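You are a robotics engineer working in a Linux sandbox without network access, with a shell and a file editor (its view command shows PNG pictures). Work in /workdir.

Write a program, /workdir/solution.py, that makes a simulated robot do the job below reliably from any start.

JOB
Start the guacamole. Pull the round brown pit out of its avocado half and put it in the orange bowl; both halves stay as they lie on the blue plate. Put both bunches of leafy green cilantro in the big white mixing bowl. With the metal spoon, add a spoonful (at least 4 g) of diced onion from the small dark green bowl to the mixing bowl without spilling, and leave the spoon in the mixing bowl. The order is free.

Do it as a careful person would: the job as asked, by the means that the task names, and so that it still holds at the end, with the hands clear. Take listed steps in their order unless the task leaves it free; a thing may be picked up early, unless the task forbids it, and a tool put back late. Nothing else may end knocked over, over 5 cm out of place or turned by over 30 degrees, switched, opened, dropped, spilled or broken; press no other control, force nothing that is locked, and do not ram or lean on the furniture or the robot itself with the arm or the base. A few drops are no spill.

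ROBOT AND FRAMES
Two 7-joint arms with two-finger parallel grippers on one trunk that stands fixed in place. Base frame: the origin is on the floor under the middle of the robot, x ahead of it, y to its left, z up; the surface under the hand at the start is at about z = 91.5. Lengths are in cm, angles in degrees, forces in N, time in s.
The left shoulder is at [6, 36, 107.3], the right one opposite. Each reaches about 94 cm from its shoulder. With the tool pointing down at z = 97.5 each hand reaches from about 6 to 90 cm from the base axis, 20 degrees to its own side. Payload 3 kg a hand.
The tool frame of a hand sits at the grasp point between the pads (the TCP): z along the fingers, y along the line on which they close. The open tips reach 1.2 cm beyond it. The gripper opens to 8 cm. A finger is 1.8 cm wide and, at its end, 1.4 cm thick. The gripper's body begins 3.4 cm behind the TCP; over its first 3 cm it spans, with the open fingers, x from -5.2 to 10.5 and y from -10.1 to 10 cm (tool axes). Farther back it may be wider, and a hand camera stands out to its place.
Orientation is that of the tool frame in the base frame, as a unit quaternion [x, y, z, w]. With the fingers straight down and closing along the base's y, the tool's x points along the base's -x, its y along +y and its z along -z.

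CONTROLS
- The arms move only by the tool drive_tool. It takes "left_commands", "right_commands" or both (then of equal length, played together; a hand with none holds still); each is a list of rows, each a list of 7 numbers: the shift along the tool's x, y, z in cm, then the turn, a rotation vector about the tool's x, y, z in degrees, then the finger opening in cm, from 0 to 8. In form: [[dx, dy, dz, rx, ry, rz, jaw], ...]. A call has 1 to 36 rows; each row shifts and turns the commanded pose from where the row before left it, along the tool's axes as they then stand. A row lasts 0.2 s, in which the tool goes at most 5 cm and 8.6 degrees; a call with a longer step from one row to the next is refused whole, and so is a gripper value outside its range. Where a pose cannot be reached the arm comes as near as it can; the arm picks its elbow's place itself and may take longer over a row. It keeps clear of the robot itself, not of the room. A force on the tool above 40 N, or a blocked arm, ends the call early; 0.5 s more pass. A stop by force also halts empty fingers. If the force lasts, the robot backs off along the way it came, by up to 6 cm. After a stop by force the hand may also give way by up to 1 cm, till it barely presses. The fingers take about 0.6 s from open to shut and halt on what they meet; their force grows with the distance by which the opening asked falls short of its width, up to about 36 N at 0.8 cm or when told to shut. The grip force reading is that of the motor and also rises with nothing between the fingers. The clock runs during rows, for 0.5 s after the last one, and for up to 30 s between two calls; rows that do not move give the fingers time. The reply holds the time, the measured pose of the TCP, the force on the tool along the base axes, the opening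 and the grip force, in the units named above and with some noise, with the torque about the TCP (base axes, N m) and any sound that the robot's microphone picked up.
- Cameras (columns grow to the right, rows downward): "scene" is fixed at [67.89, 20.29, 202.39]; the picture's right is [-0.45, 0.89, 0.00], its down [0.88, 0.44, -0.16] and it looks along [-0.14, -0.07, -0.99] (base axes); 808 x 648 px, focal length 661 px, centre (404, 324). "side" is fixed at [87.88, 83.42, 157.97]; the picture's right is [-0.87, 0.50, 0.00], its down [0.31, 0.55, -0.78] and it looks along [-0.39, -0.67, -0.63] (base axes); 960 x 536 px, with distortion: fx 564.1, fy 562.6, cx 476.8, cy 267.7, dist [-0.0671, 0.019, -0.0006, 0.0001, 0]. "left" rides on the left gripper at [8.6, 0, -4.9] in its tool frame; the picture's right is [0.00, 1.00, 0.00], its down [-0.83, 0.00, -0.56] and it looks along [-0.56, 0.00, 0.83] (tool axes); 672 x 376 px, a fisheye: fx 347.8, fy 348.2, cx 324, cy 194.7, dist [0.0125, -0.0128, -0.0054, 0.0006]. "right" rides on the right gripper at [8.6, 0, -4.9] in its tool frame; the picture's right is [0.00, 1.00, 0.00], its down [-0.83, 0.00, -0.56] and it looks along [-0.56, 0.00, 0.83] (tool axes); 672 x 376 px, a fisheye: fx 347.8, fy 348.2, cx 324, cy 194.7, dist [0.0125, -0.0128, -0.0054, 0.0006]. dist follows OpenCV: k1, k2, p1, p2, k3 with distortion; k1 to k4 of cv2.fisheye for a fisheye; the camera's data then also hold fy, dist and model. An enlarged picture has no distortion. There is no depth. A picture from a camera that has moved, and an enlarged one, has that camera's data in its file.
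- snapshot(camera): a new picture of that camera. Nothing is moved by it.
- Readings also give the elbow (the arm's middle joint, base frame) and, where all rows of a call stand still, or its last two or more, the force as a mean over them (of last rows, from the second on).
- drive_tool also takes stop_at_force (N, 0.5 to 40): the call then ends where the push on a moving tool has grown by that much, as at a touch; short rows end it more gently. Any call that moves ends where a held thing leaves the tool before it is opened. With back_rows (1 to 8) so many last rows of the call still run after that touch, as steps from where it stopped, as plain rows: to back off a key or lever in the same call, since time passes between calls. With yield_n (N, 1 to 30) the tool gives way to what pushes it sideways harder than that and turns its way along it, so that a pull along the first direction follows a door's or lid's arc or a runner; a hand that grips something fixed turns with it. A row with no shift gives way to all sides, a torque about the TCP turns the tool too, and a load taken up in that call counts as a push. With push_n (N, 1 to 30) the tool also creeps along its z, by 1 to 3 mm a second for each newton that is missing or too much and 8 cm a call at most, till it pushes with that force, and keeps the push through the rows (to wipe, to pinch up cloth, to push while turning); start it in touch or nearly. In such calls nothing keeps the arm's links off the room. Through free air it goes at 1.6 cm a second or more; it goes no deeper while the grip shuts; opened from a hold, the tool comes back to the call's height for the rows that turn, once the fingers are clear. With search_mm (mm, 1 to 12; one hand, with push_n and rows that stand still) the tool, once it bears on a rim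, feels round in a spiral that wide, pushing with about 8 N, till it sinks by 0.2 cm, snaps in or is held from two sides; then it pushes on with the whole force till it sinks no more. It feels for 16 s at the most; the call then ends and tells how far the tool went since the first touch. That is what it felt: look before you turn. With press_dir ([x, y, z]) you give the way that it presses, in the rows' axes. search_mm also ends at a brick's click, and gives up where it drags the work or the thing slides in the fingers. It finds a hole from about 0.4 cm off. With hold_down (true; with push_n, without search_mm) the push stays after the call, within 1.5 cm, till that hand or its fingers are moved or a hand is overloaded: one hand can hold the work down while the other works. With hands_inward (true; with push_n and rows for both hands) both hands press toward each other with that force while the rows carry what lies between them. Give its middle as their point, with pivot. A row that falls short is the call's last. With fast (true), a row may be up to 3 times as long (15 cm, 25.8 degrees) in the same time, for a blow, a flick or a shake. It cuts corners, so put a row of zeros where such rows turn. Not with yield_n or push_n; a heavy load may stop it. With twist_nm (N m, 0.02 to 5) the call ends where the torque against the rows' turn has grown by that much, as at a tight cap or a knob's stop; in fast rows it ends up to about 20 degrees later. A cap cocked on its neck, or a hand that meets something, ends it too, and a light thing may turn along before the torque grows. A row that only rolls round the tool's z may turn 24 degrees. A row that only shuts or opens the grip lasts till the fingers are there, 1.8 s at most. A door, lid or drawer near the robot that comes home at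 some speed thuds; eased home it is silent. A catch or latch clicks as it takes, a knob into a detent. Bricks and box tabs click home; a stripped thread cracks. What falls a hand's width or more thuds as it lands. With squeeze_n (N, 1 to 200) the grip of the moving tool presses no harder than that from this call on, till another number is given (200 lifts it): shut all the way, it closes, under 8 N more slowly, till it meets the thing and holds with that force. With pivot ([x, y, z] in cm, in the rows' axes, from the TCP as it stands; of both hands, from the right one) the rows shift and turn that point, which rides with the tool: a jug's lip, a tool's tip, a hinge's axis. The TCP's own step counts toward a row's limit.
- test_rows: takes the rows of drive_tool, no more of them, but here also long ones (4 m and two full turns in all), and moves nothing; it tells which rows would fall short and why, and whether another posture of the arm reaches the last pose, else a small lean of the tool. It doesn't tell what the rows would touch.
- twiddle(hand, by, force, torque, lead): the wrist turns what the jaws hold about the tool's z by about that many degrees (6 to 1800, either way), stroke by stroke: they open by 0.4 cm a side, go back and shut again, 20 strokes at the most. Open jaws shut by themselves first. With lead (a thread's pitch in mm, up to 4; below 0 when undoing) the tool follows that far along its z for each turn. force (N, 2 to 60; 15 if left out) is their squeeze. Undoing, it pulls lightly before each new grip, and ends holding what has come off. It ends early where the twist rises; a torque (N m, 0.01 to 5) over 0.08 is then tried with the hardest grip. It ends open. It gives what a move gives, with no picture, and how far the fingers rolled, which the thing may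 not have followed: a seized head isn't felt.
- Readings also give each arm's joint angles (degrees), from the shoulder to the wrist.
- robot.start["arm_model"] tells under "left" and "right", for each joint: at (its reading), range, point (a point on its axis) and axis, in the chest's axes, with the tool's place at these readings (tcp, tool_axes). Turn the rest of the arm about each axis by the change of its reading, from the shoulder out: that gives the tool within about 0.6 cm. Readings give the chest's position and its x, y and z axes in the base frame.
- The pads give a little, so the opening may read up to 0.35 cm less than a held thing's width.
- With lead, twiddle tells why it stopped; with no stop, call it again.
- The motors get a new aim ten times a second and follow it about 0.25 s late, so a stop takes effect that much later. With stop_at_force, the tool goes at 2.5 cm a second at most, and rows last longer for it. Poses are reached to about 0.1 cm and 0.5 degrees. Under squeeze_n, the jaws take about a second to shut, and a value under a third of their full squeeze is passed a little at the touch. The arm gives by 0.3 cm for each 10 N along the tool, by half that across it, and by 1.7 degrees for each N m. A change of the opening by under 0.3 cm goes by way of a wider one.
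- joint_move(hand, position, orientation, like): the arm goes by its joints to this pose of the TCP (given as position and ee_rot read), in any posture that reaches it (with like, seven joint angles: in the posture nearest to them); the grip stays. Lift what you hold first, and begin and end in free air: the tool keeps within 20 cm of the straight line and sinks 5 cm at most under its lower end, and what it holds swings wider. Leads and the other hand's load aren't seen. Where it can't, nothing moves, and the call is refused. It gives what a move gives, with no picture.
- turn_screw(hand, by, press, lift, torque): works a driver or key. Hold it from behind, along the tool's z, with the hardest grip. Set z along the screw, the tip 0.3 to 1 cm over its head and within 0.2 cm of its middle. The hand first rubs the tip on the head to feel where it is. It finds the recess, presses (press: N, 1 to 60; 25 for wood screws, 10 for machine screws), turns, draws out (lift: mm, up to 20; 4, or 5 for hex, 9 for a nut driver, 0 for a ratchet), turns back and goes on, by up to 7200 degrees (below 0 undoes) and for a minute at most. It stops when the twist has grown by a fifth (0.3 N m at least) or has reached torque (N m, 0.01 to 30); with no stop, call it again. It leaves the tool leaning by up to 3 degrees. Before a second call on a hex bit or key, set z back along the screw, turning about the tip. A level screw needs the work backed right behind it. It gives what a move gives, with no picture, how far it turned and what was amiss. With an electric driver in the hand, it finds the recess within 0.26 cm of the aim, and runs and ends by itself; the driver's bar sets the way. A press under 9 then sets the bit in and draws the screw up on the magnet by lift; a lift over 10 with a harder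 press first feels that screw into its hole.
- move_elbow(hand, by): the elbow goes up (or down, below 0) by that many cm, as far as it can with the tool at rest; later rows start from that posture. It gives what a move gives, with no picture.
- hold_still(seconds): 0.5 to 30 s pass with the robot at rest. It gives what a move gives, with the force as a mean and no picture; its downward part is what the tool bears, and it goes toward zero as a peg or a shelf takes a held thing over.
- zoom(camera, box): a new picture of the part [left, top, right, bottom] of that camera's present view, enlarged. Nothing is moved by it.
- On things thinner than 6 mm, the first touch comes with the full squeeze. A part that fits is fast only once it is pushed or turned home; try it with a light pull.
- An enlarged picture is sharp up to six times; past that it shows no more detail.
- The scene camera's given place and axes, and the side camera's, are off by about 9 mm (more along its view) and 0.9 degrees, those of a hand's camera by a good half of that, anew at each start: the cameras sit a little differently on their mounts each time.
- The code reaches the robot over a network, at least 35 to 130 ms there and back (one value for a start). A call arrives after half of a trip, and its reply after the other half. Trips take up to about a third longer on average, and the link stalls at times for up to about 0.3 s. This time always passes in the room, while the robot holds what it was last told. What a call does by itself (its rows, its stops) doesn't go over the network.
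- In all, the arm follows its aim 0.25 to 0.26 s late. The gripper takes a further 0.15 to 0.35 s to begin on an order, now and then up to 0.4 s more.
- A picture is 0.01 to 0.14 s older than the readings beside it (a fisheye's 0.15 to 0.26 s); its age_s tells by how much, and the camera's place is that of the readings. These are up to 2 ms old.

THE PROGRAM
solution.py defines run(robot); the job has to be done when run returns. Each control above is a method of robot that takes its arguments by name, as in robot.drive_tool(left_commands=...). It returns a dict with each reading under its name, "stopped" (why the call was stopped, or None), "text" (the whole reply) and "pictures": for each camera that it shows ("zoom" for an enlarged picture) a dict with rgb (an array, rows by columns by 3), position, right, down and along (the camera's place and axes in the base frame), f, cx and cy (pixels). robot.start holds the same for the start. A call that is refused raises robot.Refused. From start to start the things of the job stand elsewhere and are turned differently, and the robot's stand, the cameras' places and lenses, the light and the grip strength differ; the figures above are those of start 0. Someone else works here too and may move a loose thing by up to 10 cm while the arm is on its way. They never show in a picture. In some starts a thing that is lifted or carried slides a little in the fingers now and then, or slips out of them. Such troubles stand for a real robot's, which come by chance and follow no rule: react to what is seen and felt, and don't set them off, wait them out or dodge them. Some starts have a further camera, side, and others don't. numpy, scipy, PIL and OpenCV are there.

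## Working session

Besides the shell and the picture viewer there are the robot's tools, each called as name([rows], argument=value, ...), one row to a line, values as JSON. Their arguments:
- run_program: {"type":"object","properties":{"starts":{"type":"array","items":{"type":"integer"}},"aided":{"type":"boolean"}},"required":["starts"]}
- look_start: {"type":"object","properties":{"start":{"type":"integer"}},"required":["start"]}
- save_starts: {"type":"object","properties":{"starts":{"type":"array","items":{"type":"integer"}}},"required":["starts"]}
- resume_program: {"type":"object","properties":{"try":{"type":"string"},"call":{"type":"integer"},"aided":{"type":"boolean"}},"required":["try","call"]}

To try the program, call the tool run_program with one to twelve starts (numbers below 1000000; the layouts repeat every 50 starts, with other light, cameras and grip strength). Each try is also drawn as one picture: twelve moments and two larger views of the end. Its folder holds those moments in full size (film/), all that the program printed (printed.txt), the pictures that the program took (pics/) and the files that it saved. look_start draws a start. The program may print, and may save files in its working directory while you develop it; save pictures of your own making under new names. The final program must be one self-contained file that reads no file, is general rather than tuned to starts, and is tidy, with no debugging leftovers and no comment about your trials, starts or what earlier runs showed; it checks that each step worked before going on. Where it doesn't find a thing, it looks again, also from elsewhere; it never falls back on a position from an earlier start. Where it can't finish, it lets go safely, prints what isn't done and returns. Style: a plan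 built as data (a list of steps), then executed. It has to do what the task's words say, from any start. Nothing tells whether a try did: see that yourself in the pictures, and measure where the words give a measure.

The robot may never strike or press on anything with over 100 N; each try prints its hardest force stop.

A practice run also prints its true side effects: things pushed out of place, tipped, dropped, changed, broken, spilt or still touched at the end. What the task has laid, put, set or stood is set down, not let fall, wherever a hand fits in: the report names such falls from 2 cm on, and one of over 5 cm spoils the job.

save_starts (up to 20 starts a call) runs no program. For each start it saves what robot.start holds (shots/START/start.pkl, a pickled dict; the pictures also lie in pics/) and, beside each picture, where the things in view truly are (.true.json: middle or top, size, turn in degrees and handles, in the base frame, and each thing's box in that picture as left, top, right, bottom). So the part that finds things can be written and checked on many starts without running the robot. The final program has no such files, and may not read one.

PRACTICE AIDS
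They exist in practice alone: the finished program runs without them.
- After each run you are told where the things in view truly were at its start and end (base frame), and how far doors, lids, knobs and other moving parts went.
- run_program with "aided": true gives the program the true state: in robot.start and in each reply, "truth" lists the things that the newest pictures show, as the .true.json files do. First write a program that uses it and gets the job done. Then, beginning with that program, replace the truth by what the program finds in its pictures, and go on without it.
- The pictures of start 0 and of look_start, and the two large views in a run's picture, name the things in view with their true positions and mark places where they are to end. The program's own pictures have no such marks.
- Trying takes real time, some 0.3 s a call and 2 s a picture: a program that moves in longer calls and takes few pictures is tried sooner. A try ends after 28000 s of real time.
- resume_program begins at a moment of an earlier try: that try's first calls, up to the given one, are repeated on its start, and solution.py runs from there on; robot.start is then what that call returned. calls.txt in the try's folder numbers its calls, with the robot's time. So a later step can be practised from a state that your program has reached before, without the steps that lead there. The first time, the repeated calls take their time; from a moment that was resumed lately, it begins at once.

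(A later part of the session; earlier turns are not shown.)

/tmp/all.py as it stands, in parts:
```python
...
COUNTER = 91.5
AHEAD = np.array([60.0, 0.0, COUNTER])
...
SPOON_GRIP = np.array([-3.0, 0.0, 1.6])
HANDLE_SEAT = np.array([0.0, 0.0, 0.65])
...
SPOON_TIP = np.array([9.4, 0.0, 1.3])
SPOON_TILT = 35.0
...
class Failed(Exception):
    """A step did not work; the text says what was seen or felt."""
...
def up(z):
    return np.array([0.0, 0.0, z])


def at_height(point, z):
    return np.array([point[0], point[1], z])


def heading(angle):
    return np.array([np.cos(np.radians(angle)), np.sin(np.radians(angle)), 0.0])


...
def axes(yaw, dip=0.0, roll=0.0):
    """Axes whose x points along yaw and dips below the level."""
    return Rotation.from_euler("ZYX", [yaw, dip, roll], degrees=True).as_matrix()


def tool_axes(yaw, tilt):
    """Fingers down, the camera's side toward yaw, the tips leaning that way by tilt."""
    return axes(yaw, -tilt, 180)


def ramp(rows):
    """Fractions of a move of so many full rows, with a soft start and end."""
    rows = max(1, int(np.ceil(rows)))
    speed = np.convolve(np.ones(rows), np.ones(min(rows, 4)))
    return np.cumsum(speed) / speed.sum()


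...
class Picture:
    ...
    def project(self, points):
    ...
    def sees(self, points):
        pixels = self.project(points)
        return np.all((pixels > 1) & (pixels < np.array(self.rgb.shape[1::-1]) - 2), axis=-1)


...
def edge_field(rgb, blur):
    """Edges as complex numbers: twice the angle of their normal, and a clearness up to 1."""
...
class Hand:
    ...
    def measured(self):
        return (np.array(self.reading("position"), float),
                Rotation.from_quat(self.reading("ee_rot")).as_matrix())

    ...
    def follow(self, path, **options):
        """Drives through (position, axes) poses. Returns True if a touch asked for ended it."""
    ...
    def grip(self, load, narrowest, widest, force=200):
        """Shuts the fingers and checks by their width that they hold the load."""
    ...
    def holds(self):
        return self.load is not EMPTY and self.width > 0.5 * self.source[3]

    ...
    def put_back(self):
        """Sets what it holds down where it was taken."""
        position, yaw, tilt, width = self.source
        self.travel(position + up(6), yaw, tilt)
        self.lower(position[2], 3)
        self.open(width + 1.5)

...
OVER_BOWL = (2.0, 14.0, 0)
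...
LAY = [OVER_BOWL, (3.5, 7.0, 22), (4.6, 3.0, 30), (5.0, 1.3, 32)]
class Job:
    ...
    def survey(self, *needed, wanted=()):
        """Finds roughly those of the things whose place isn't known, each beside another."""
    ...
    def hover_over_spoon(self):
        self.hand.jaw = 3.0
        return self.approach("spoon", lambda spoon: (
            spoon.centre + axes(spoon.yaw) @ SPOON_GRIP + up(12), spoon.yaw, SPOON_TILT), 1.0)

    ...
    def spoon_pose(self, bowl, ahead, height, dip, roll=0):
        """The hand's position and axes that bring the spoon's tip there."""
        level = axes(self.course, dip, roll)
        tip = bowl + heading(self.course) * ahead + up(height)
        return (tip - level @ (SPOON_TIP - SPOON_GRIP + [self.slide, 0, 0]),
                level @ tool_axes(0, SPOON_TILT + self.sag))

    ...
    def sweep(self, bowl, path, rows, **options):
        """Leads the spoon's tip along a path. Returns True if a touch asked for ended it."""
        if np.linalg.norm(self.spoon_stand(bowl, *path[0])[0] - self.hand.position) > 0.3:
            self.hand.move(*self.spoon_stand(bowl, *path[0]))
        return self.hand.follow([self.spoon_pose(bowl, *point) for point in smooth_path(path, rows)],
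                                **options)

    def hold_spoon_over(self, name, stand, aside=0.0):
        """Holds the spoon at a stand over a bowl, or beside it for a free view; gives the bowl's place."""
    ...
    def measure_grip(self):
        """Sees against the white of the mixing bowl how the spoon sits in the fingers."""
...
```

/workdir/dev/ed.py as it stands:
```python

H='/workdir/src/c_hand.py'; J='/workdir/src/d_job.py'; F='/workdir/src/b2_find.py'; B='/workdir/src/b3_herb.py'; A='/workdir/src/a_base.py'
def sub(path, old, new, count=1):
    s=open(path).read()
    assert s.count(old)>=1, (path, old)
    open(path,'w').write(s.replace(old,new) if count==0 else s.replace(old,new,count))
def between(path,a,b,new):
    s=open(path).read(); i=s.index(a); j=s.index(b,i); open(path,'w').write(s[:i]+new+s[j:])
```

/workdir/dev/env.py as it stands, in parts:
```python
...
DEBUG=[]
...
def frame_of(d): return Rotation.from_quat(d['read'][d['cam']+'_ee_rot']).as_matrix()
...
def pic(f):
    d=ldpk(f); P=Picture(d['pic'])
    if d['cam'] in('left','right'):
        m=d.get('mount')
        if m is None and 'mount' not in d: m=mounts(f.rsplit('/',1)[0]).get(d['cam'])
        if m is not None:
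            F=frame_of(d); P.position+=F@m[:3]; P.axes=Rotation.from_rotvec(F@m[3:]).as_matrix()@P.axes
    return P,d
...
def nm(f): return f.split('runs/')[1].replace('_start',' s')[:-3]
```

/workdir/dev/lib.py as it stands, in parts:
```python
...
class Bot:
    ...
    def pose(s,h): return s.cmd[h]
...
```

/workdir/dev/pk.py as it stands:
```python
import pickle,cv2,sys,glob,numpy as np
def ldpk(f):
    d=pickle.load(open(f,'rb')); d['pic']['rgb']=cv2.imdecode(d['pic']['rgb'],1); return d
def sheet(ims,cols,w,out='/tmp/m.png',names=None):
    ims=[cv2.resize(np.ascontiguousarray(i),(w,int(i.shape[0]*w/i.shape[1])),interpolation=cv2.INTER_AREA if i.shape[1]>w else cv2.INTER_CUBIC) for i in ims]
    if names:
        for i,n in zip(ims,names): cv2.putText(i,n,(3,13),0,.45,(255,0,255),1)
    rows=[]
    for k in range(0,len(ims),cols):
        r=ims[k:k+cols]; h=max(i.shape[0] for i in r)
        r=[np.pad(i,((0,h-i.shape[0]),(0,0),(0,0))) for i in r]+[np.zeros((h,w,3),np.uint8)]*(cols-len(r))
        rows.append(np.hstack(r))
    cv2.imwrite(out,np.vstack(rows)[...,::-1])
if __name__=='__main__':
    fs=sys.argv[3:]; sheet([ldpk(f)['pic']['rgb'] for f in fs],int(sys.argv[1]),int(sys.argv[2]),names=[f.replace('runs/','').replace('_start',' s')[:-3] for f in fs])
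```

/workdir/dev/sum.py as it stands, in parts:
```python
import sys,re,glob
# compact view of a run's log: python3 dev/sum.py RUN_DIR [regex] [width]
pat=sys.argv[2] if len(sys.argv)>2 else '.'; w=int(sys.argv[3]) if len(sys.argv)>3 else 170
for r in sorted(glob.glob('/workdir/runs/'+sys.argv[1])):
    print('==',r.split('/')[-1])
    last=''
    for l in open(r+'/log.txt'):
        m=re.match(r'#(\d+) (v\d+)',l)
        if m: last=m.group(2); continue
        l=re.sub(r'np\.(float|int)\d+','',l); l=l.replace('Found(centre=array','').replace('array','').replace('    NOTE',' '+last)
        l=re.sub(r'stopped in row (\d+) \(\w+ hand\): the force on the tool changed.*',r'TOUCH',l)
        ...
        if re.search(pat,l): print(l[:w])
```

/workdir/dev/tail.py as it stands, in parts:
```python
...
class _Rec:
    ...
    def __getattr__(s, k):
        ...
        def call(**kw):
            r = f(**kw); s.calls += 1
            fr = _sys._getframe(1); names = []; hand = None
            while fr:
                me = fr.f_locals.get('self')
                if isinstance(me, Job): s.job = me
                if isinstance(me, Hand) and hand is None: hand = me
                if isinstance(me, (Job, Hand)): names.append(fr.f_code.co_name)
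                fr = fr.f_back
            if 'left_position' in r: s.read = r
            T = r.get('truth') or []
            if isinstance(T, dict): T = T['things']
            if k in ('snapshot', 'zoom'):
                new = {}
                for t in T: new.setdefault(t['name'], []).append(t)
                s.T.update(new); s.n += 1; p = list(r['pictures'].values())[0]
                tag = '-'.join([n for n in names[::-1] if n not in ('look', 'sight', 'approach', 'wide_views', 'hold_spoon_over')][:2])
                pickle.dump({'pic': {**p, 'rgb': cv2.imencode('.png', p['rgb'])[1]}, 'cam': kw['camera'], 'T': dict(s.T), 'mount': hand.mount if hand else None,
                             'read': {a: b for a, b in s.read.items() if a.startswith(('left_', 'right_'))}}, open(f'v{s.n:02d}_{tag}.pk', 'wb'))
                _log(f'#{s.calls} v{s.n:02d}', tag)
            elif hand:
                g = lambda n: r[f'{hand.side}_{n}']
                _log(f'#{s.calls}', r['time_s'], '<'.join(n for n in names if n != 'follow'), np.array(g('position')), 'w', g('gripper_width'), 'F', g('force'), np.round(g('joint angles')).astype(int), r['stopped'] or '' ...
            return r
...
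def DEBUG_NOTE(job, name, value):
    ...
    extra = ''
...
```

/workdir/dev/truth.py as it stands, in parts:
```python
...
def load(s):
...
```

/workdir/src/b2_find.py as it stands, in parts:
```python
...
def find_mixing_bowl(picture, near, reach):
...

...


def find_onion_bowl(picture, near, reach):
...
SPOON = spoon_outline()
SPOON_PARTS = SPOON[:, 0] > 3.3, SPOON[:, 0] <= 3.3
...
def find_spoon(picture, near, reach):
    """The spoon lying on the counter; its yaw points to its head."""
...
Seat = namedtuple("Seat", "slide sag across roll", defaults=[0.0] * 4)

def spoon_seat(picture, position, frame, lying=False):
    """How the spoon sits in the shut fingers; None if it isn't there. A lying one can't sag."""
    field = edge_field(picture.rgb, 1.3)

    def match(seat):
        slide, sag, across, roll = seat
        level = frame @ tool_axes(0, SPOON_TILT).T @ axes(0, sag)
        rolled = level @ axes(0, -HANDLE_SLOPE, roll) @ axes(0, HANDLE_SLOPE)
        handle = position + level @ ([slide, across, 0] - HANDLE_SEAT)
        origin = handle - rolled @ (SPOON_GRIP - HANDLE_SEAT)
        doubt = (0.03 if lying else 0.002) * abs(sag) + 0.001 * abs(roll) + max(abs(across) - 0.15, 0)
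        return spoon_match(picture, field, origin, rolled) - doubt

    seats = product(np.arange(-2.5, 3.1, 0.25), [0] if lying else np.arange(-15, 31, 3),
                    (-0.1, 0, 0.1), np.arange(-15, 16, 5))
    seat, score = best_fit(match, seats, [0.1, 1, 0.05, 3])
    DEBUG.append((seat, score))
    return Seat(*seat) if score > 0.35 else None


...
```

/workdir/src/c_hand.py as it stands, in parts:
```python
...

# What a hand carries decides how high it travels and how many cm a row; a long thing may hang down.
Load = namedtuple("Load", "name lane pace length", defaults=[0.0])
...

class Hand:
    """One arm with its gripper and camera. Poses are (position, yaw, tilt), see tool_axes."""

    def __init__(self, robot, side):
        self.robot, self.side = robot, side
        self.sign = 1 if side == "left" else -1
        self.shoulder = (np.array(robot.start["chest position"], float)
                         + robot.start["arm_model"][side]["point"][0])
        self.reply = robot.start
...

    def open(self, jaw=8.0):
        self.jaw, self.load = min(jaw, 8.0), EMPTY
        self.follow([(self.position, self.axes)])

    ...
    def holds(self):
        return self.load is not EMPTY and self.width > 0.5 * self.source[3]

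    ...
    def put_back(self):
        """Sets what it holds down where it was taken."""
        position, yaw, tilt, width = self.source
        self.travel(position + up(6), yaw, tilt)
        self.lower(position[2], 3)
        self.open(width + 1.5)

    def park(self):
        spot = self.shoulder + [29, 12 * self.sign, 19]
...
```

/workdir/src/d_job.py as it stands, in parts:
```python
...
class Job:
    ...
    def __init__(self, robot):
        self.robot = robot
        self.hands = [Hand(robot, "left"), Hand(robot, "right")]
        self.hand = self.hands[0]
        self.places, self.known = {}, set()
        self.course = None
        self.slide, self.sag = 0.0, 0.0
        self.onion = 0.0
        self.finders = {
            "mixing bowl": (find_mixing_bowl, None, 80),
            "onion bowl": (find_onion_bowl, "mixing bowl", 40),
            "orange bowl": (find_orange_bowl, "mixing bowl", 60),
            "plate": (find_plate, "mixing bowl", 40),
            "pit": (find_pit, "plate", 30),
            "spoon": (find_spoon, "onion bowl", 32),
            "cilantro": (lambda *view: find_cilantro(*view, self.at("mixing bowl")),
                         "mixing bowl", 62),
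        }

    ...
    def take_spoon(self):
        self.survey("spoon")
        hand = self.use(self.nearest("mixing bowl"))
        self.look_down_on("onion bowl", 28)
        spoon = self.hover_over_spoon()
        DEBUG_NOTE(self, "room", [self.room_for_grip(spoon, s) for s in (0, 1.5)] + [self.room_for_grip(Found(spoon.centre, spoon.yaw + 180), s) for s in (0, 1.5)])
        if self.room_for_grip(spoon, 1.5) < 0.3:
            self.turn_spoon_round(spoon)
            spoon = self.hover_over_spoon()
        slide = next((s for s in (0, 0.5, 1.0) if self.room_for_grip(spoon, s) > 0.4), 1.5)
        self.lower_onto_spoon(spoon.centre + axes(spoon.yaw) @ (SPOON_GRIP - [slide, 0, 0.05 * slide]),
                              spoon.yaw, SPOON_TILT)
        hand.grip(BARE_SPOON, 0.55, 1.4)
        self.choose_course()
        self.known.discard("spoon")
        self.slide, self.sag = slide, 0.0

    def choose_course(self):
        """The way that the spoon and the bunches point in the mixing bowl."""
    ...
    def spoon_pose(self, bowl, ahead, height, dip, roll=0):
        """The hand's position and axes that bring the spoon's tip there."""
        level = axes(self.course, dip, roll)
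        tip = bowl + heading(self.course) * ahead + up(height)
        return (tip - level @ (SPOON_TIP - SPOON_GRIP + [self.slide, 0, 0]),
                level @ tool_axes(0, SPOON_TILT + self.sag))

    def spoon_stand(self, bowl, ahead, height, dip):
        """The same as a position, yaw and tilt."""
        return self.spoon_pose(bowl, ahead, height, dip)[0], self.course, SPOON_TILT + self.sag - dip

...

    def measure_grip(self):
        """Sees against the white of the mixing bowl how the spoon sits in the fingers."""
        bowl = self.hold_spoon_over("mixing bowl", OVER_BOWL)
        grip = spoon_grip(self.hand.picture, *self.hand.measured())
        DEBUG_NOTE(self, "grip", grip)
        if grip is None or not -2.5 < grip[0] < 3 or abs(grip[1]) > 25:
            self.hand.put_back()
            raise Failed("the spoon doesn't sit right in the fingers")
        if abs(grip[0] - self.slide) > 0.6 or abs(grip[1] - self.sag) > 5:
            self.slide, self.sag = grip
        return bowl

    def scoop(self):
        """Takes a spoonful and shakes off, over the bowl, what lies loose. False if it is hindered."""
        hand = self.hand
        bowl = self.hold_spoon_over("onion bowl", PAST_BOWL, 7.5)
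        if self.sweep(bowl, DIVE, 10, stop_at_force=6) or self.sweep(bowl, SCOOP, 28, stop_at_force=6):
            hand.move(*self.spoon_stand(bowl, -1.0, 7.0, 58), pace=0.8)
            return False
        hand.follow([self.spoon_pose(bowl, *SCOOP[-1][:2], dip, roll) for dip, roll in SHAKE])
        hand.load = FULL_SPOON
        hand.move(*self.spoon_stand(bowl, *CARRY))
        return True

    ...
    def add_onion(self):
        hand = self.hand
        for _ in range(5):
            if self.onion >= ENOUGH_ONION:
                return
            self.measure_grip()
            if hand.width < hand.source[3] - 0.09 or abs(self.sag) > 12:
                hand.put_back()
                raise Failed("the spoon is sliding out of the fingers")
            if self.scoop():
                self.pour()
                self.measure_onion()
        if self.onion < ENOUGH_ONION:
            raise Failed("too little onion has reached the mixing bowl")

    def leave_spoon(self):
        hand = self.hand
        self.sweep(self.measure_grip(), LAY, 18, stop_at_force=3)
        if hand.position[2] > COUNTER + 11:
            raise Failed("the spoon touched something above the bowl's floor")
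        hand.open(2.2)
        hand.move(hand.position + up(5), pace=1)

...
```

```bash
cd /workdir && python3 - <<'E'
exec(open('dev/ed.py').read())
sub(F,'''def spoon_seat(picture, position, frame, lying=False):
    """How the spoon sits in the shut fingers; None if it isn't there. A lying one can't sag."""''','''def spoon_seat(picture, position, frame):
    """How the spoon sits in the shut fingers; None if it isn't there."""''')
sub(F,'(0.03 if lying else 0.002) * abs(sag)','0.002 * abs(sag)')
sub(F,'''np.arange(-2.5, 3.1, 0.25), [0] if lying else np.arange(-15, 31, 3),
                    (-0.1, 0, 0.1), np.arange(-15, 16, 5))''','''np.arange(-2.5, 3.1, 0.25), range(-15, 31, 3), (-0.1, 0, 0.1), range(-15, 16, 5))''')
sub(F,'return Seat(*seat) if score > 0.35','return Seat(*seat) if score > 0.4')
between(H,'# What a hand carries','class Hand','''# What a hand carries: the least width at which the fingers still hold it, how high it travels,
# how many cm a row, and how far it sticks out ahead.
Load = namedtuple("Load", "name least lane pace length", defaults=[0.0])
EMPTY = Load(None, np.inf, COUNTER + 18, 4.0)
PIT = Load("pit", 1.6, COUNTER + 13, 2.5)
LEVEL_SPOON = Load("spoon", 0.12, COUNTER + 9.5, 2.5)
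BARE_SPOON = Load("spoon", 0.12, COUNTER + 14, 2.5, 12.5)
FULL_SPOON = Load("spoon", 0.12, COUNTER + 11, 1.2, 12.5)
BUNCH = Load("cilantro", 2.5, COUNTER + 18, 2.5)


''')
sub(H,'return self.load is not EMPTY and self.width > 0.5 * self.source[3]','return self.width > self.load.least')
sub(H,'''    def open(self, jaw=8.0):''','''    def wait(self):
        self.reply = self.robot.hold_still(seconds=1.5)

    def open(self, jaw=8.0):''')
sub(H,'''        self.open(width + 1.5)

    def park''','''        self.open(width + 1.0)

    def park''')
sub(J,'self.slide, self.sag = 0.0, 0.0\n        self.onion','self.seat = Seat()\n        self.onion')
sub(J,'''        self.slide, self.sag = slide, 0.0

''','''        self.seat = Seat(slide)
        self.measure_seat()
        if abs(self.seat.roll) > 6.5:
            self.grip_rolled_spoon()

    def grip_rolled_spoon(self):
        """Sets down a spoon that lay on its side a little, and takes it with the fingers rolled too."""
        hand, roll = self.hand, np.clip(self.seat.roll, -13, 13)
        hand.put_back()
        handle, yaw = hand.position - HANDLE_SEAT + up(0.03 * abs(roll)), hand.yaw
        hand.follow([(handle + axes(yaw, 0, roll * f) @ HANDLE_SEAT,
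                      axes(yaw, 0, roll * f) @ tool_axes(0, SPOON_TILT)) for f in ramp(3)])
        hand.grip(BARE_SPOON, 0.55, 1.4)
        hand.follow([(hand.position + up(3 * f), hand.axes) for f in ramp(3)])

''')
sub(J,'''        level = axes(self.course, dip, roll)
        tip = bowl + heading(self.course) * ahead + up(height)
        return (tip - level @ (SPOON_TIP - SPOON_GRIP + [self.slide, 0, 0]),
                level @ tool_axes(0, SPOON_TILT + self.sag))''','''        level = axes(self.course, dip, roll)
        tip = bowl + heading(self.course) * ahead + up(height)
        return (tip - level @ (SPOON_TIP - SPOON_GRIP + [self.seat.slide, 0, 0]),
                level @ tool_axes(0, SPOON_TILT + self.seat.sag))''')
sub(J,'''        return self.spoon_pose(bowl, ahead, height, dip)[0], self.course, SPOON_TILT + self.sag - dip''','''        position = self.spoon_pose(bowl, ahead, height, dip)[0]
        return position, self.course, SPOON_TILT + self.seat.sag - dip''')
between(J,'    def measure_grip','    def scoop','''    def measure_seat(self):
        """Sees against the white of the mixing bowl how the spoon sits in the fingers."""
        bowl = self.hold_spoon_over("mixing bowl", OVER_BOWL)
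        seat = spoon_seat(self.hand.picture, *self.hand.measured())
        DEBUG_NOTE(self, "grip", seat)
        if seat is None or not -2.5 < seat.slide < 3 or abs(seat.sag) > 25:
            self.hand.put_back()
            raise Failed("the spoon doesn't sit right in the fingers")
        self.seat = seat
        return bowl

''')
sub(J,'''            self.measure_grip()
            if hand.width < hand.source[3] - 0.09 or abs(self.sag) > 12:
                hand.put_back()
                raise Failed("the spoon is sliding out of the fingers")''','''            self.measure_seat()
            if hand.width < hand.source[3] - 0.09 or abs(self.seat.sag) > 12 or abs(self.seat.roll) > 9:
                hand.put_back()
                raise Failed("the spoon isn't firm in the fingers")''')
sub(J,'self.sweep(self.measure_grip(), LAY','self.sweep(self.measure_seat(), LAY')
sub(J,'''        hand = self.hand
        if not hand.holds():
            hand.open(max''','''        hand = self.hand
        hand.wait()
        if not hand.holds():
            hand.open(max''')
E
grep -n "self.sag\|self.slide\|measure_grip" src/*.py
cat > /tmp/fs.py <<'E'
exec(open('/workdir/dev/env.py').read())
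PARTS=[]
_sm=spoon_match
def parts(picture, pose):
    field=edge_field(picture.rgb,1.0); points = at_height(pose.centre,COUNTER) + SPOON @ axes(pose.yaw).T
    pixels = picture.project(points)
    way = (np.roll(pixels, 1, axis=0) - np.roll(pixels, -1, axis=0)) @ [1, 1j]
    edges = ndimage.map_coordinates(field, pixels.T[::-1], order=1)
    match, seen = -np.real(edges * np.exp(-2j * np.angle(way))), picture.sees(points)
    across = np.abs(np.angle(np.exp(2j*np.angle(np.roll(SPOON[:,:2]@[1,1j],1)-np.roll(SPOON[:,:2]@[1,1j],-1)))))>1.0
    out=[match[p&seen].mean() if (p&seen).any() else np.nan for p in (SPOON_PARTS[0],SPOON_PARTS[1],SPOON_PARTS[0]&across)]
    def col(al,ac):
        pts=at_height(pose.centre,COUNTER+1)+np.array([(a,c,0) for a in al for c in ac])@axes(pose.yaw).T; pts=pts[picture.sees(pts)]
        x,y=np.round(picture.project(pts)).astype(int).T; return np.log(np.float32(picture.rgb[y,x])+10)
    head=col(np.arange(4.5,8,.3),np.arange(-1,1.1,.25)); 
    return np.array(out), np.round(head.mean(1).std(),2), np.round(np.median(head[:,0]-head[:,1]),2)
fs=sorted(glob.glob('/workdir/runs/024_start*/v*hover_over_spoon.pk'))+sorted(glob.glob('/workdir/runs/024_start*/v*take_spoon-survey.pk'))+sorted(glob.glob('/workdir/runs/024_start*/v01*.pk'))
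for f in fs:
    P,d=pic(f)
    if d['cam']=='scene':
        b=find_mixing_bowl(P,AHEAD,80); o=find_onion_bowl(P,b.centre,40); near,reach=o.centre,32
    else: near,reach=at_height(d['read'][d['cam']+'_position'],COUNTER)+3*frame_of(d)[:,0]*[1,1,0],13
    s=find_spoon(P,near,reach)
    print(nm(f)[:26],round(DEBUG[-1],2),*( (s.centre[:2],)+parts(P,s) if s else ()))
E
python3 /tmp/fs.py
```

```text
024 s11/v14_take_spoon-hov 0.68 [46.49  6.66] [0.68 0.68 0.65] 0.44 0.13
024 s11/v15_take_spoon-hov 0.72 [46.49  6.6 ] [0.71 0.73 0.69] 0.43 0.13
024 s12/v13_take_spoon-hov 0.54 [45.37 13.61] [0.53 0.56 0.47] 0.26 0.16
024 s14/v14_take_spoon-hov 0.47 [44.17 17.9 ] [0.46 0.52 0.4 ] 0.3 0.1
024 s14/v15_take_spoon-hov 0.53 [44.02 17.98] [0.5  0.63 0.53] 0.27 0.1
024 s14/v17_take_spoon-hov 0.4 [39.58 20.11] [0.57 0.34 0.55] 0.24 0.1
024 s14/v18_take_spoon-hov 0.65 [39.24 20.06] [0.65 0.65 0.57] 0.27 0.1
024 s14/v24_take_spoon-hov 0.4 [ 48.76 -15.08] [0.4  0.39 0.34] 0.37 0.04
024 s14/v26_take_spoon-hov 0.41 [ 48.75 -14.7 ] [0.38 0.52 0.13] 0.13 0.29
024 s15/v13_take_spoon-hov 0.68 [45.08 14.67] [0.7  0.68 0.68] 0.42 0.1
024 s15/v15_take_spoon-hov 0.44 [48.53  9.75] [0.6  0.39 0.67] 0.49 0.04
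024 s15/v16_take_spoon-hov 0.63 [48.42  9.75] [0.63 0.63 0.68] 0.45 0.06
024 s16/v14_take_spoon-hov 0.49 [40.54 20.48] [0.45 0.62 0.42] 0.27 0.13
024 s16/v15_take_spoon-hov 0.51 [40.66 20.17] [0.49 0.54 0.53] 0.28 0.12
024 s17/v14_take_spoon-hov 0.54 [49.   27.48] [0.59 0.53 0.58] 0.28 0.11
024 s17/v15_take_spoon-hov 0.54 [49.2  27.52] [0.66 0.5  0.64] 0.26 0.11
024 s18/v14_take_spoon-hov 0.7 [42.67 21.13] [0.7  0.7  0.64] 0.39 0.07
024 s18/v15_take_spoon-hov 0.71 [42.74 21.12] [0.75 0.69 0.67] 0.39 0.07
024 s19/v14_take_spoon-hov 0.5 [43.26 17.97] [0.51 0.5  0.43] 0.26 0.09
024 s19/v15_take_spoon-hov 0.62 [43.05 17.84] [0.6  0.66 0.53] 0.25 0.09
024 s21/v14_take_spoon-hov 0.53 [49.28 16.82] [0.52 0.57 0.53] 0.23 0.11
024 s21/v16_take_spoon-hov 0.47 [44.73 21.87] [0.64 0.42 0.69] 0.31 0.11
024 s21/v17_take_spoon-hov 0.48 [44.46 21.74] [0.48 0.48 0.51] 0.22 0.12
024 s21/v18_take_spoon-hov 0.64 [44.57 21.59] [0.66 0.64 0.64] 0.42 0.08
024 s5/v14_take_spoon-hove 0.57 [ 41.53 -21.78] [0.58 0.57 0.56] 0.28 0.12
024 s8/v14_take_spoon-hove 0.55 [36.9  15.67] [0.54 0.57 0.47] 0.24 0.17
024 s8/v15_take_spoon-hove 0.59 [37.   15.52] [0.57 0.62 0.52] 0.23 0.17
024 s9/v14_take_spoon-hove 0.61 [45.75 23.5 ] [0.61 0.61 0.63] 0.28 0.09
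024 s9/v15_take_spoon-hove 0.61 [45.79 23.57] [0.61 0.61 0.57] 0.26 0.09
024 s14/v22_take_spoon-sur 0.48 [ 46.73 -12.73] [0.44 0.6  0.13] 0.15 0.29
024 s15/v20_take_spoon-sur 0.47 [ 49.99 -15.09] [0.47 0.47 0.39] 0.05 0.27
024 s21/v27_take_spoon-sur 0.47 [79.91 22.44] [0.45 0.52 0.32] 0.44 -0.42
024 s11/v01_find_things-su 0.75 [45.1   6.83] [0.78 0.74 0.8 ] 0.36 0.13
024 s12/v01_find_things-su 0.7 [46.07 13.9 ] [0.68 0.74 0.68] 0.33 0.12
024 s14/v01_find_things-su 0.59 [41.74 19.12] [0.67 0.57 0.6 ] 0.33 0.08
024 s15/v01_find_things-su 0.73 [45.23 15.44] [0.78 0.72 0.77] 0.4 0.08
024 s16/v01_find_things-su 0.53 [40.14 22.23] [0.62 0.51 0.63] 0.33 0.1
024 s17/v01_find_things-su 0.76 [48.89 26.56] [0.78 0.75 0.78] 0.33 0.09
024 s18/v01_find_things-su 0.65 [41.72 22.68] [0.65 0.65 0.64] 0.31 0.1
024 s19/v01_find_things-su 0.61 [41.54 16.9 ] [0.63 0.61 0.64] 0.3 0.08
024 s21/v01_find_things-su 0.75 [50.2  16.57] [0.74 0.78 0.7 ] 0.32 0.15
024 s5/v01_find_things-sur 0.68 [ 42.01 -21.84] [0.72 0.67 0.55] 0.35 0.07
024 s8/v01_find_things-sur 0.54 [36.94 14.33] [0.68 0.5  0.55] 0.32 0.1
024 s9/v01_find_things-sur 0.71 [46.71 23.  ] [0.71 0.71 0.65] 0.29 0.11
```

```bash
cd /workdir && cat runs/024_start16/printed.txt; python3 dev/sum.py 024_start16 'bunch|cilantro|leaf' 175 | grep -v 'use<\|park<' | cut -c1-175 | sed 's/\[[-0-9 ]*\]$//' | sed 's/ F \[[^]]*\]//' | head -90
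```

```text
Trouble with the first bunch of cilantro in the mixing bowl: the right hand stopped in row 8 (right hand): the held thing left the tool; the commanded pose is now the measured one.
Trouble with the first bunch of cilantro in the mixing bowl: the cilantro is no longer in the fingers.
Trouble with the first bunch of cilantro in the mixing bowl: the fingers don't get down beside the cilantro.
Trouble with the first bunch of cilantro in the mixing bowl: the fingers don't get down beside the cilantro.
Trouble with the second bunch of cilantro in the mixing bowl: the fingers don't get down beside the cilantro.
Trouble with the second bunch of cilantro in the mixing bowl: the fingers don't get down beside the cilantro.
Trouble with the second bunch of cilantro in the mixing bowl: the fingers don't get down beside the cilantro.
Trouble with the second bunch of cilantro in the mixing bowl: the fingers don't get down beside the cilantro.
Not done: the first bunch of cilantro in the mixing bowl; the second bunch of cilantro in the mixing bowl.
== 024_start16
 v01 cilantro [63. , -23.04, 97.5 ], yaw=3 [[1.65, 0.87, 0.84], dtype=float32]
#110 236.4 travel<approach<take_bunch [62.99 -23.12 111.45] w 8.02 
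 v32 cilantro [63.74, -24.08, 97.5 ], yaw=3 [[1.61, 0.82, 0.82], dtype=float32]
#112 238.4 move<take_bunch [63.77 -24.12 104.01] w 8.02 
#113 239.4 settle<take_bunch [63.73 -24.03 103.98] w 8.02 
#115 243.5 move<lower<take_bunch [63.75 -24.1 98.7 ] w 8.02 [5 6 6 134 -13 16 -160] TOUCH
#116 245.5 move<lower<take_bunch [63.71 -23.99 97.42] w 8.02 
#117 246.3 move<take_bunch [63.69 -23.98 97.56] w 8.02 
#118 249.3 grip<take_bunch [63.67 -23.98 97.57] w 4.97 
#119 250.1 grip<take_bunch [63.68 -23.98 97.57] w 4.97 
#120 252.1 move<take_bunch [63.69 -24.08 104.06] w 4.57 [5 0 7 132 -10 23 -163] stopped in row 8 right hand: the held thing left the tool; the commanded po
#122 258.4 travel<approach<put_bunch [68.33 15.17 109.3 ] w 0.01 
#124 259.9 travel<put_bunch [68.18 14.52 109.34] w 0.01 
#126 263.7 travel<approach<bunches_are_in_bowl [65.82 9.83 114.34] w 1.51 
 v35 leaf area 0.0 
 v36 cilantro [62.32, -24.85, 97.5 ], yaw=15 [[1.49, 0.93, 0.82], dtype=float32]
#130 282.5 travel<approach<take_bunch [62.43 -24.98 111.52] w 7.99 
 v37 cilantro [63.18, -25.78, 97.5 ], yaw=12 [[1.4 , 0.87, 0.8 ], dtype=float32]
#132 284.4 move<take_bunch [63.25 -25.91 103.83] w 7.99 
#133 285.4 settle<take_bunch [63.15 -25.72 104.05] w 7.99 
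#135 288.1 move<lower<take_bunch [63.2 -25.71 101.63] w 7.99 [47 2 -37 135 5 19 -186] TOUCH
#136 289.4 move<lower<take_bunch [63.21 -25.69 101.56] w 7.99 [47 2 -37 135 4 19 -185] TOUCH
#139 295.1 travel<approach<bunches_are_in_bowl [66.17 10.2 114.56] w 8.02 
 v39 leaf area 0.0 
#141 299.0 travel<approach<take_bunch [63.2 -25.81 111.53] w 8.02 
 v40 cilantro [63.14, -25.82, 97.5 ], yaw=12 [[1.39, 0.87, 0.8 ], dtype=float32]
#143 300.9 move<take_bunch [63.09 -25.75 103.96] w 8.02 
#144 301.9 settle<take_bunch [63.21 -25.87 104.1 ] w 8.02 
#146 304.4 move<lower<take_bunch [63.2 -25.97 101.82] w 7.98 [46 1 -36 135 4 19 -185] TOUCH
#147 305.8 move<lower<take_bunch [63.2 -25.9 101.67] w 7.98 [46 1 -36 135 4 19 -185] TOUCH
#150 311.3 travel<approach<bunches_are_in_bowl [66.05 10.09 114.61] w 7.97 
 v42 leaf area 0.0 
#153 316.1 travel<approach<take_bunch [63.11 -25.82 111.56] w 7.97 
 v43 cilantro [63.09, -25.78, 97.5 ], yaw=12 [[1.39, 0.87, 0.79], dtype=float32]
#155 318.0 move<take_bunch [63.12 -25.82 103.95] w 7.97 
#156 319.0 settle<take_bunch [63.1 -25.73 104.05] w 7.97 
#158 321.6 move<lower<take_bunch [63.08 -25.76 101.49] w 7.97 [46 1 -36 136 3 17 -184] TOUCH
#159 323.0 move<lower<take_bunch [63.11 -25.8 101.44] w 7.98 [46 1 -36 136 5 17 -185] TOUCH
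#162 329.0 travel<approach<bunches_are_in_bowl [66.07 10.63 114.5 ] w 7.97 
 v45 leaf area 0.0 
#164 332.9 travel<approach<take_bunch [63.05 -25.71 111.47] w 7.97 
 v46 cilantro [63.12, -25.81, 97.5 ], yaw=12 [[1.38, 0.88, 0.78], dtype=float32]
#166 334.9 move<take_bunch [63.03 -25.77 103.93] w 7.97 
#167 335.9 settle<take_bunch [63.14 -25.75 103.95] w 7.97 
#169 338.6 move<lower<take_bunch [63.17 -25.79 101.49] w 7.99 [46 2 -35 135 4 19 -185] TOUCH
#170 339.9 move<lower<take_bunch [63.18 -25.75 101.33] w 7.99 [46 2 -35 135 5 18 -185] TOUCH
#173 345.9 travel<approach<bunches_are_in_bowl [65.9 10.04 114.68] w 7.99 
 v48 leaf area 0.0 
#175 349.8 travel<approach<take_bunch [63.05 -25.88 111.53] w 7.99 
 v49 cilantro [63.06, -25.77, 97.5 ], yaw=12 [[1.4 , 0.88, 0.79], dtype=float32]
#177 351.7 move<take_bunch [63.02 -25.85 103.96] w 7.99 
#178 352.7 settle<take_bunch [62.99 -25.78 104.12] w 7.99 
#180 355.5 move<lower<take_bunch [63.07 -25.71 101.3 ] w 8.0 [45 2 -35 136 4 18 -185] TOUCH
#181 356.8 move<lower<take_bunch [63.12 -25.78 101.25] w 8.0 [45 2 -35 136 4 18 -186] TOUCH
#184 362.7 travel<approach<bunches_are_in_bowl [66.03 10.32 114.61] w 7.99 
 v51 leaf area 0.0 
#186 366.6 travel<approach<take_bunch [63.03 -25.78 111.5 ] w 7.99 
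 v52 cilantro [63.24, -25.73, 97.5 ], yaw=12 [[1.37, 0.88, 0.8 ], dtype=float32]
#188 368.6 move<take_bunch [63.21 -25.74 103.98] w 7.99 
#189 369.5 settle<take_bunch [63.19 -25.76 104.03] w 7.99 
#191 372.4 move<lower<take_bunch [63.31 -25.68 101.25] w 8.0 [45 2 -35 135 6 18 -186] TOUCH
#192 373.7 move<lower<take_bunch [63.34 -25.7 101.15] w 8.0 [45 2 -35 135 5 18 -186] TOUCH
#195 379.7 travel<approach<bunches_are_in_bowl [66.01 10.06 114.52] w 7.98 
 v54 leaf area 0.0 
```

```bash
cd /workdir && grep -h "left the\|leaves the\|slid" runs/02[34]*/log.txt | cut -c1-330; python3 dev/sum.py '024_start19' 'grip<take_bunch|move<take_bunch|put_bunch' 140
```

```text
#134 293.2 move<take_bunch [ 22.1  -68.08 103.28] w 5.68 F [-0.5, -0.1, 0.7] [ -34  -51  -39  170  -43   35 -163] stopped in row 7 (right hand): the held thing left the tool; the commanded pose is now the measured one 
#120 252.1 move<take_bunch [ 63.69 -24.08 104.06] w 4.57 F [-1.0, 0.0, -0.2] [   5    0    7  132  -10   23 -163] stopped in row 8 (right hand): the held thing left the tool; the commanded pose is now the measured one 
#122 262.6 travel<approach<put_bunch [ 72.83  -7.16 109.47] w 4.67 F [-0.2, 1.0, -1.1] [  28   17   -5  106   -1   24 -175] stopped in row 12 (right hand): the held thing left the tool; the commanded pose is now the measured one 
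== 024_start19
#94 197.5 move<take_bunch [68.35 -19.09 104.1 ] w 7.99 F [0.0, 1.2, 0.2] [-3 9 16 125 -34 15 -140]
#98 204.0 move<take_bunch [68.7 -19.13 97.45] w 7.99 F [-0.4, 0.5, -0.4] [3 16 9 124 -49 9 -126]
#99 207.9 grip<take_bunch [68.69 -19.12 97.46] w 4.89 F [0.1, -0.6, 0.7] [3 16 9 124 -49 8 -126]
#100 208.7 grip<take_bunch [68.69 -19.12 97.46] w 4.89 F [-0.1, -0.8, -0.7] [3 16 9 124 -49 8 -126]
#101 211.4 move<take_bunch [68.63 -19.23 109.47] w 4.89 F [-0.3, 1.4, -1.8] [-6 4 20 122 -23 21 -150]
#102 216.3 travel<approach<put_bunch [73.44 20.1 109.45] w 4.89 F [0.0, 0.2, -0.8] [25 53 30 51 -32 46 -166]
#104 217.8 travel<put_bunch [73.65 19.94 109.53] w 4.89 F [0.0, -0.4, 0.2] [25 53 30 51 -32 46 -166]
#105 221.7 move<lower<put_bunch [73.62 19.98 102.97] w 4.88 F [-0.2, 0.8, -0.1] [24 55 28 57 -34 39 -164] TOUCH
#106 222.7 open<put_bunch [73.61 19.99 102.97] w 6.37 F [-0.6, -1.0, -0.2] [24 55 28 57 -34 39 -164]
#107 225.3 move<put_bunch [70.95 17.85 109.81] w 6.37 F [-0.4, 0.3, 0.3] [19 43 31 69 -32 40 -163]
#114 247.3 move<take_bunch [68.86 -27.32 103.87] w 7.97 F [-0.1, -0.9, -0.1] [22 7 -14 130 -7 9 -168]
#118 253.9 move<take_bunch [68.57 -27.51 97.49] w 7.97 F [-0.1, 0.4, 0.3] [19 14 -12 132 -5 0 -170]
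#119 256.1 grip<take_bunch [68.57 -27.47 97.45] w 5.96 F [0.7, 0.4, -0.2] [19 14 -11 132 -5 0 -170]
#120 256.9 grip<take_bunch [68.57 -27.48 97.45] w 5.96 F [-0.3, -0.6, 0.9] [19 14 -11 132 -5 0 -170]
#121 259.7 move<take_bunch [68.6 -27.6 109.45] w 5.96 F [0.4, -0.6, 0.1] [18 1 -11 127 -7 17 -170]
#122 262.6 travel<approach<put_bunch [72.83 -7.16 109.47] w 4.67 F [-0.2, 1.0, -1.1] [28 17 -5 106 -1 24 -175] stopped in row 12 right hand:
#123 266.2 travel<approach<put_bunch [77.1 15.11 109.63] w 0.01 F [1.1, 0.9, 0.0] [34 50 3 52 -1 44 -182]
#125 267.8 travel<put_bunch [77.02 15.27 109.63] w 0.01 F [0.7, -0.6, -0.1] [34 50 3 52 -1 44 -182]
#133 291.7 move<take_bunch [71.65 -8.71 104.02] w 8.02 F [-0.4, -0.1, 0.3] [53 21 -31 112 15 15 -181]
#137 298.2 move<take_bunch [71.86 -9.05 97.56] w 8.02 F [0.1, 0.6, 0.5] [48 27 -24 113 21 8 -186]
#138 300.8 grip<take_bunch [71.86 -9.04 97.6 ] w 5.97 F [0.2, -0.3, 0.3] [48 27 -24 114 21 8 -186]
#139 302.1 grip<take_bunch [71.87 -9.05 97.59] w 5.75 F [-0.5, -0.2, 0.6] [48 27 -24 114 21 8 -186]
#140 304.2 grip<take_bunch [71.88 -8.99 97.58] w 5.79 F [0.2, -0.4, 0.1] [48 27 -24 113 21 8 -186]
#141 307.0 move<take_bunch [71.84 -8.84 109.53] w 5.79 F [-0.3, 0.7, -0.4] [56 17 -35 110 10 22 -178]
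#142 310.8 travel<approach<put_bunch [77.22 15.61 109.44] w 5.79 F [0.3, -0.4, -0.8] [45 51 -17 53 19 42 -190]
#144 312.4 travel<put_bunch [77.24 15.82 109.43] w 5.79 F [-1.6, 0.1, -0.6] [45 51 -17 52 19 43 -190]
#145 316.5 move<lower<put_bunch [77.19 15.83 102.44] w 5.73 F [0.4, 0.0, -0.1] [46 53 -17 58 22 34 -192] TOUCH
#146 317.7 open<put_bunch [77.19 15.84 102.45] w 7.25 F [0.6, 0.4, 0.3] [46 53 -17 58 22 34 -192]
#147 320.4 move<put_bunch [74.42 13.56 109.35] w 7.25 F [-0.1, -1.0, 0.1] [48 40 -18 71 20 35 -192]
```

```bash
cd /workdir && ls runs/024_start8/v*bunch*.pk | head -12; python3 dev/pk.py 3 640 runs/024_start16/v3[2378]_*.pk runs/024_start16/v36*.pk runs/024_start8/v2[6-9]_take_bunch.pk runs/024_start8/v3[0-4]_take_bunch.pk
```

```text
runs/024_start8/v23_take_bunch-use.pk
runs/024_start8/v24_take_bunch-use.pk
runs/024_start8/v25_take_bunch-use.pk
runs/024_start8/v26_take_bunch-use.pk
runs/024_start8/v27_take_bunch-use.pk
runs/024_start8/v28_take_bunch-use.pk
runs/024_start8/v29_take_bunch-use.pk
runs/024_start8/v30_take_bunch-use.pk
runs/024_start8/v31_take_bunch.pk
runs/024_start8/v32_take_bunch.pk
runs/024_start8/v33_bunches_are_in_bowl.pk
runs/024_start8/v34_take_bunch.pkTraceback (most recent call last):
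  File "/workdir/dev/pk.py", line 15, in <module>
    fs=sys.argv[3:]; sheet([ldpk(f)['pic']['rgb'] for f in fs],int(sys.argv[1]),int(sys.argv[2]),names=[f.replace('runs/','').replace('_start',' s')[:-3] for f in fs])
                            ~~~~^^^
  File "/workdir/dev/pk.py", line 3, in ldpk
    d=pickle.load(open(f,'rb')); d['pic']['rgb']=cv2.imdecode(d['pic']['rgb'],1); return d
                  ~~~~^^^^^^^^
FileNotFoundError: [Errno 2] No such file or directory: 'runs/024_start8/v2[6-9]_take_bunch.pk'
```

View /tmp/m.png

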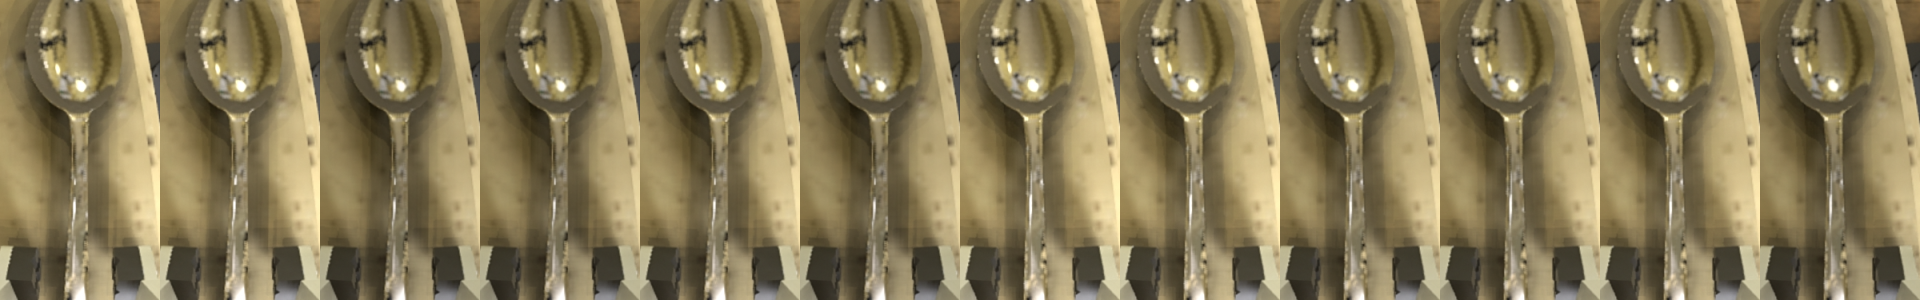

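```bash
cd /workdir && python3 dev/pk.py 3 640 runs/024_start16/v3[2378]_*.pk runs/024_start8/v3[1245]_take_bunch.pk runs/024_start16/v36*.pk
```

```text
(no output)
```

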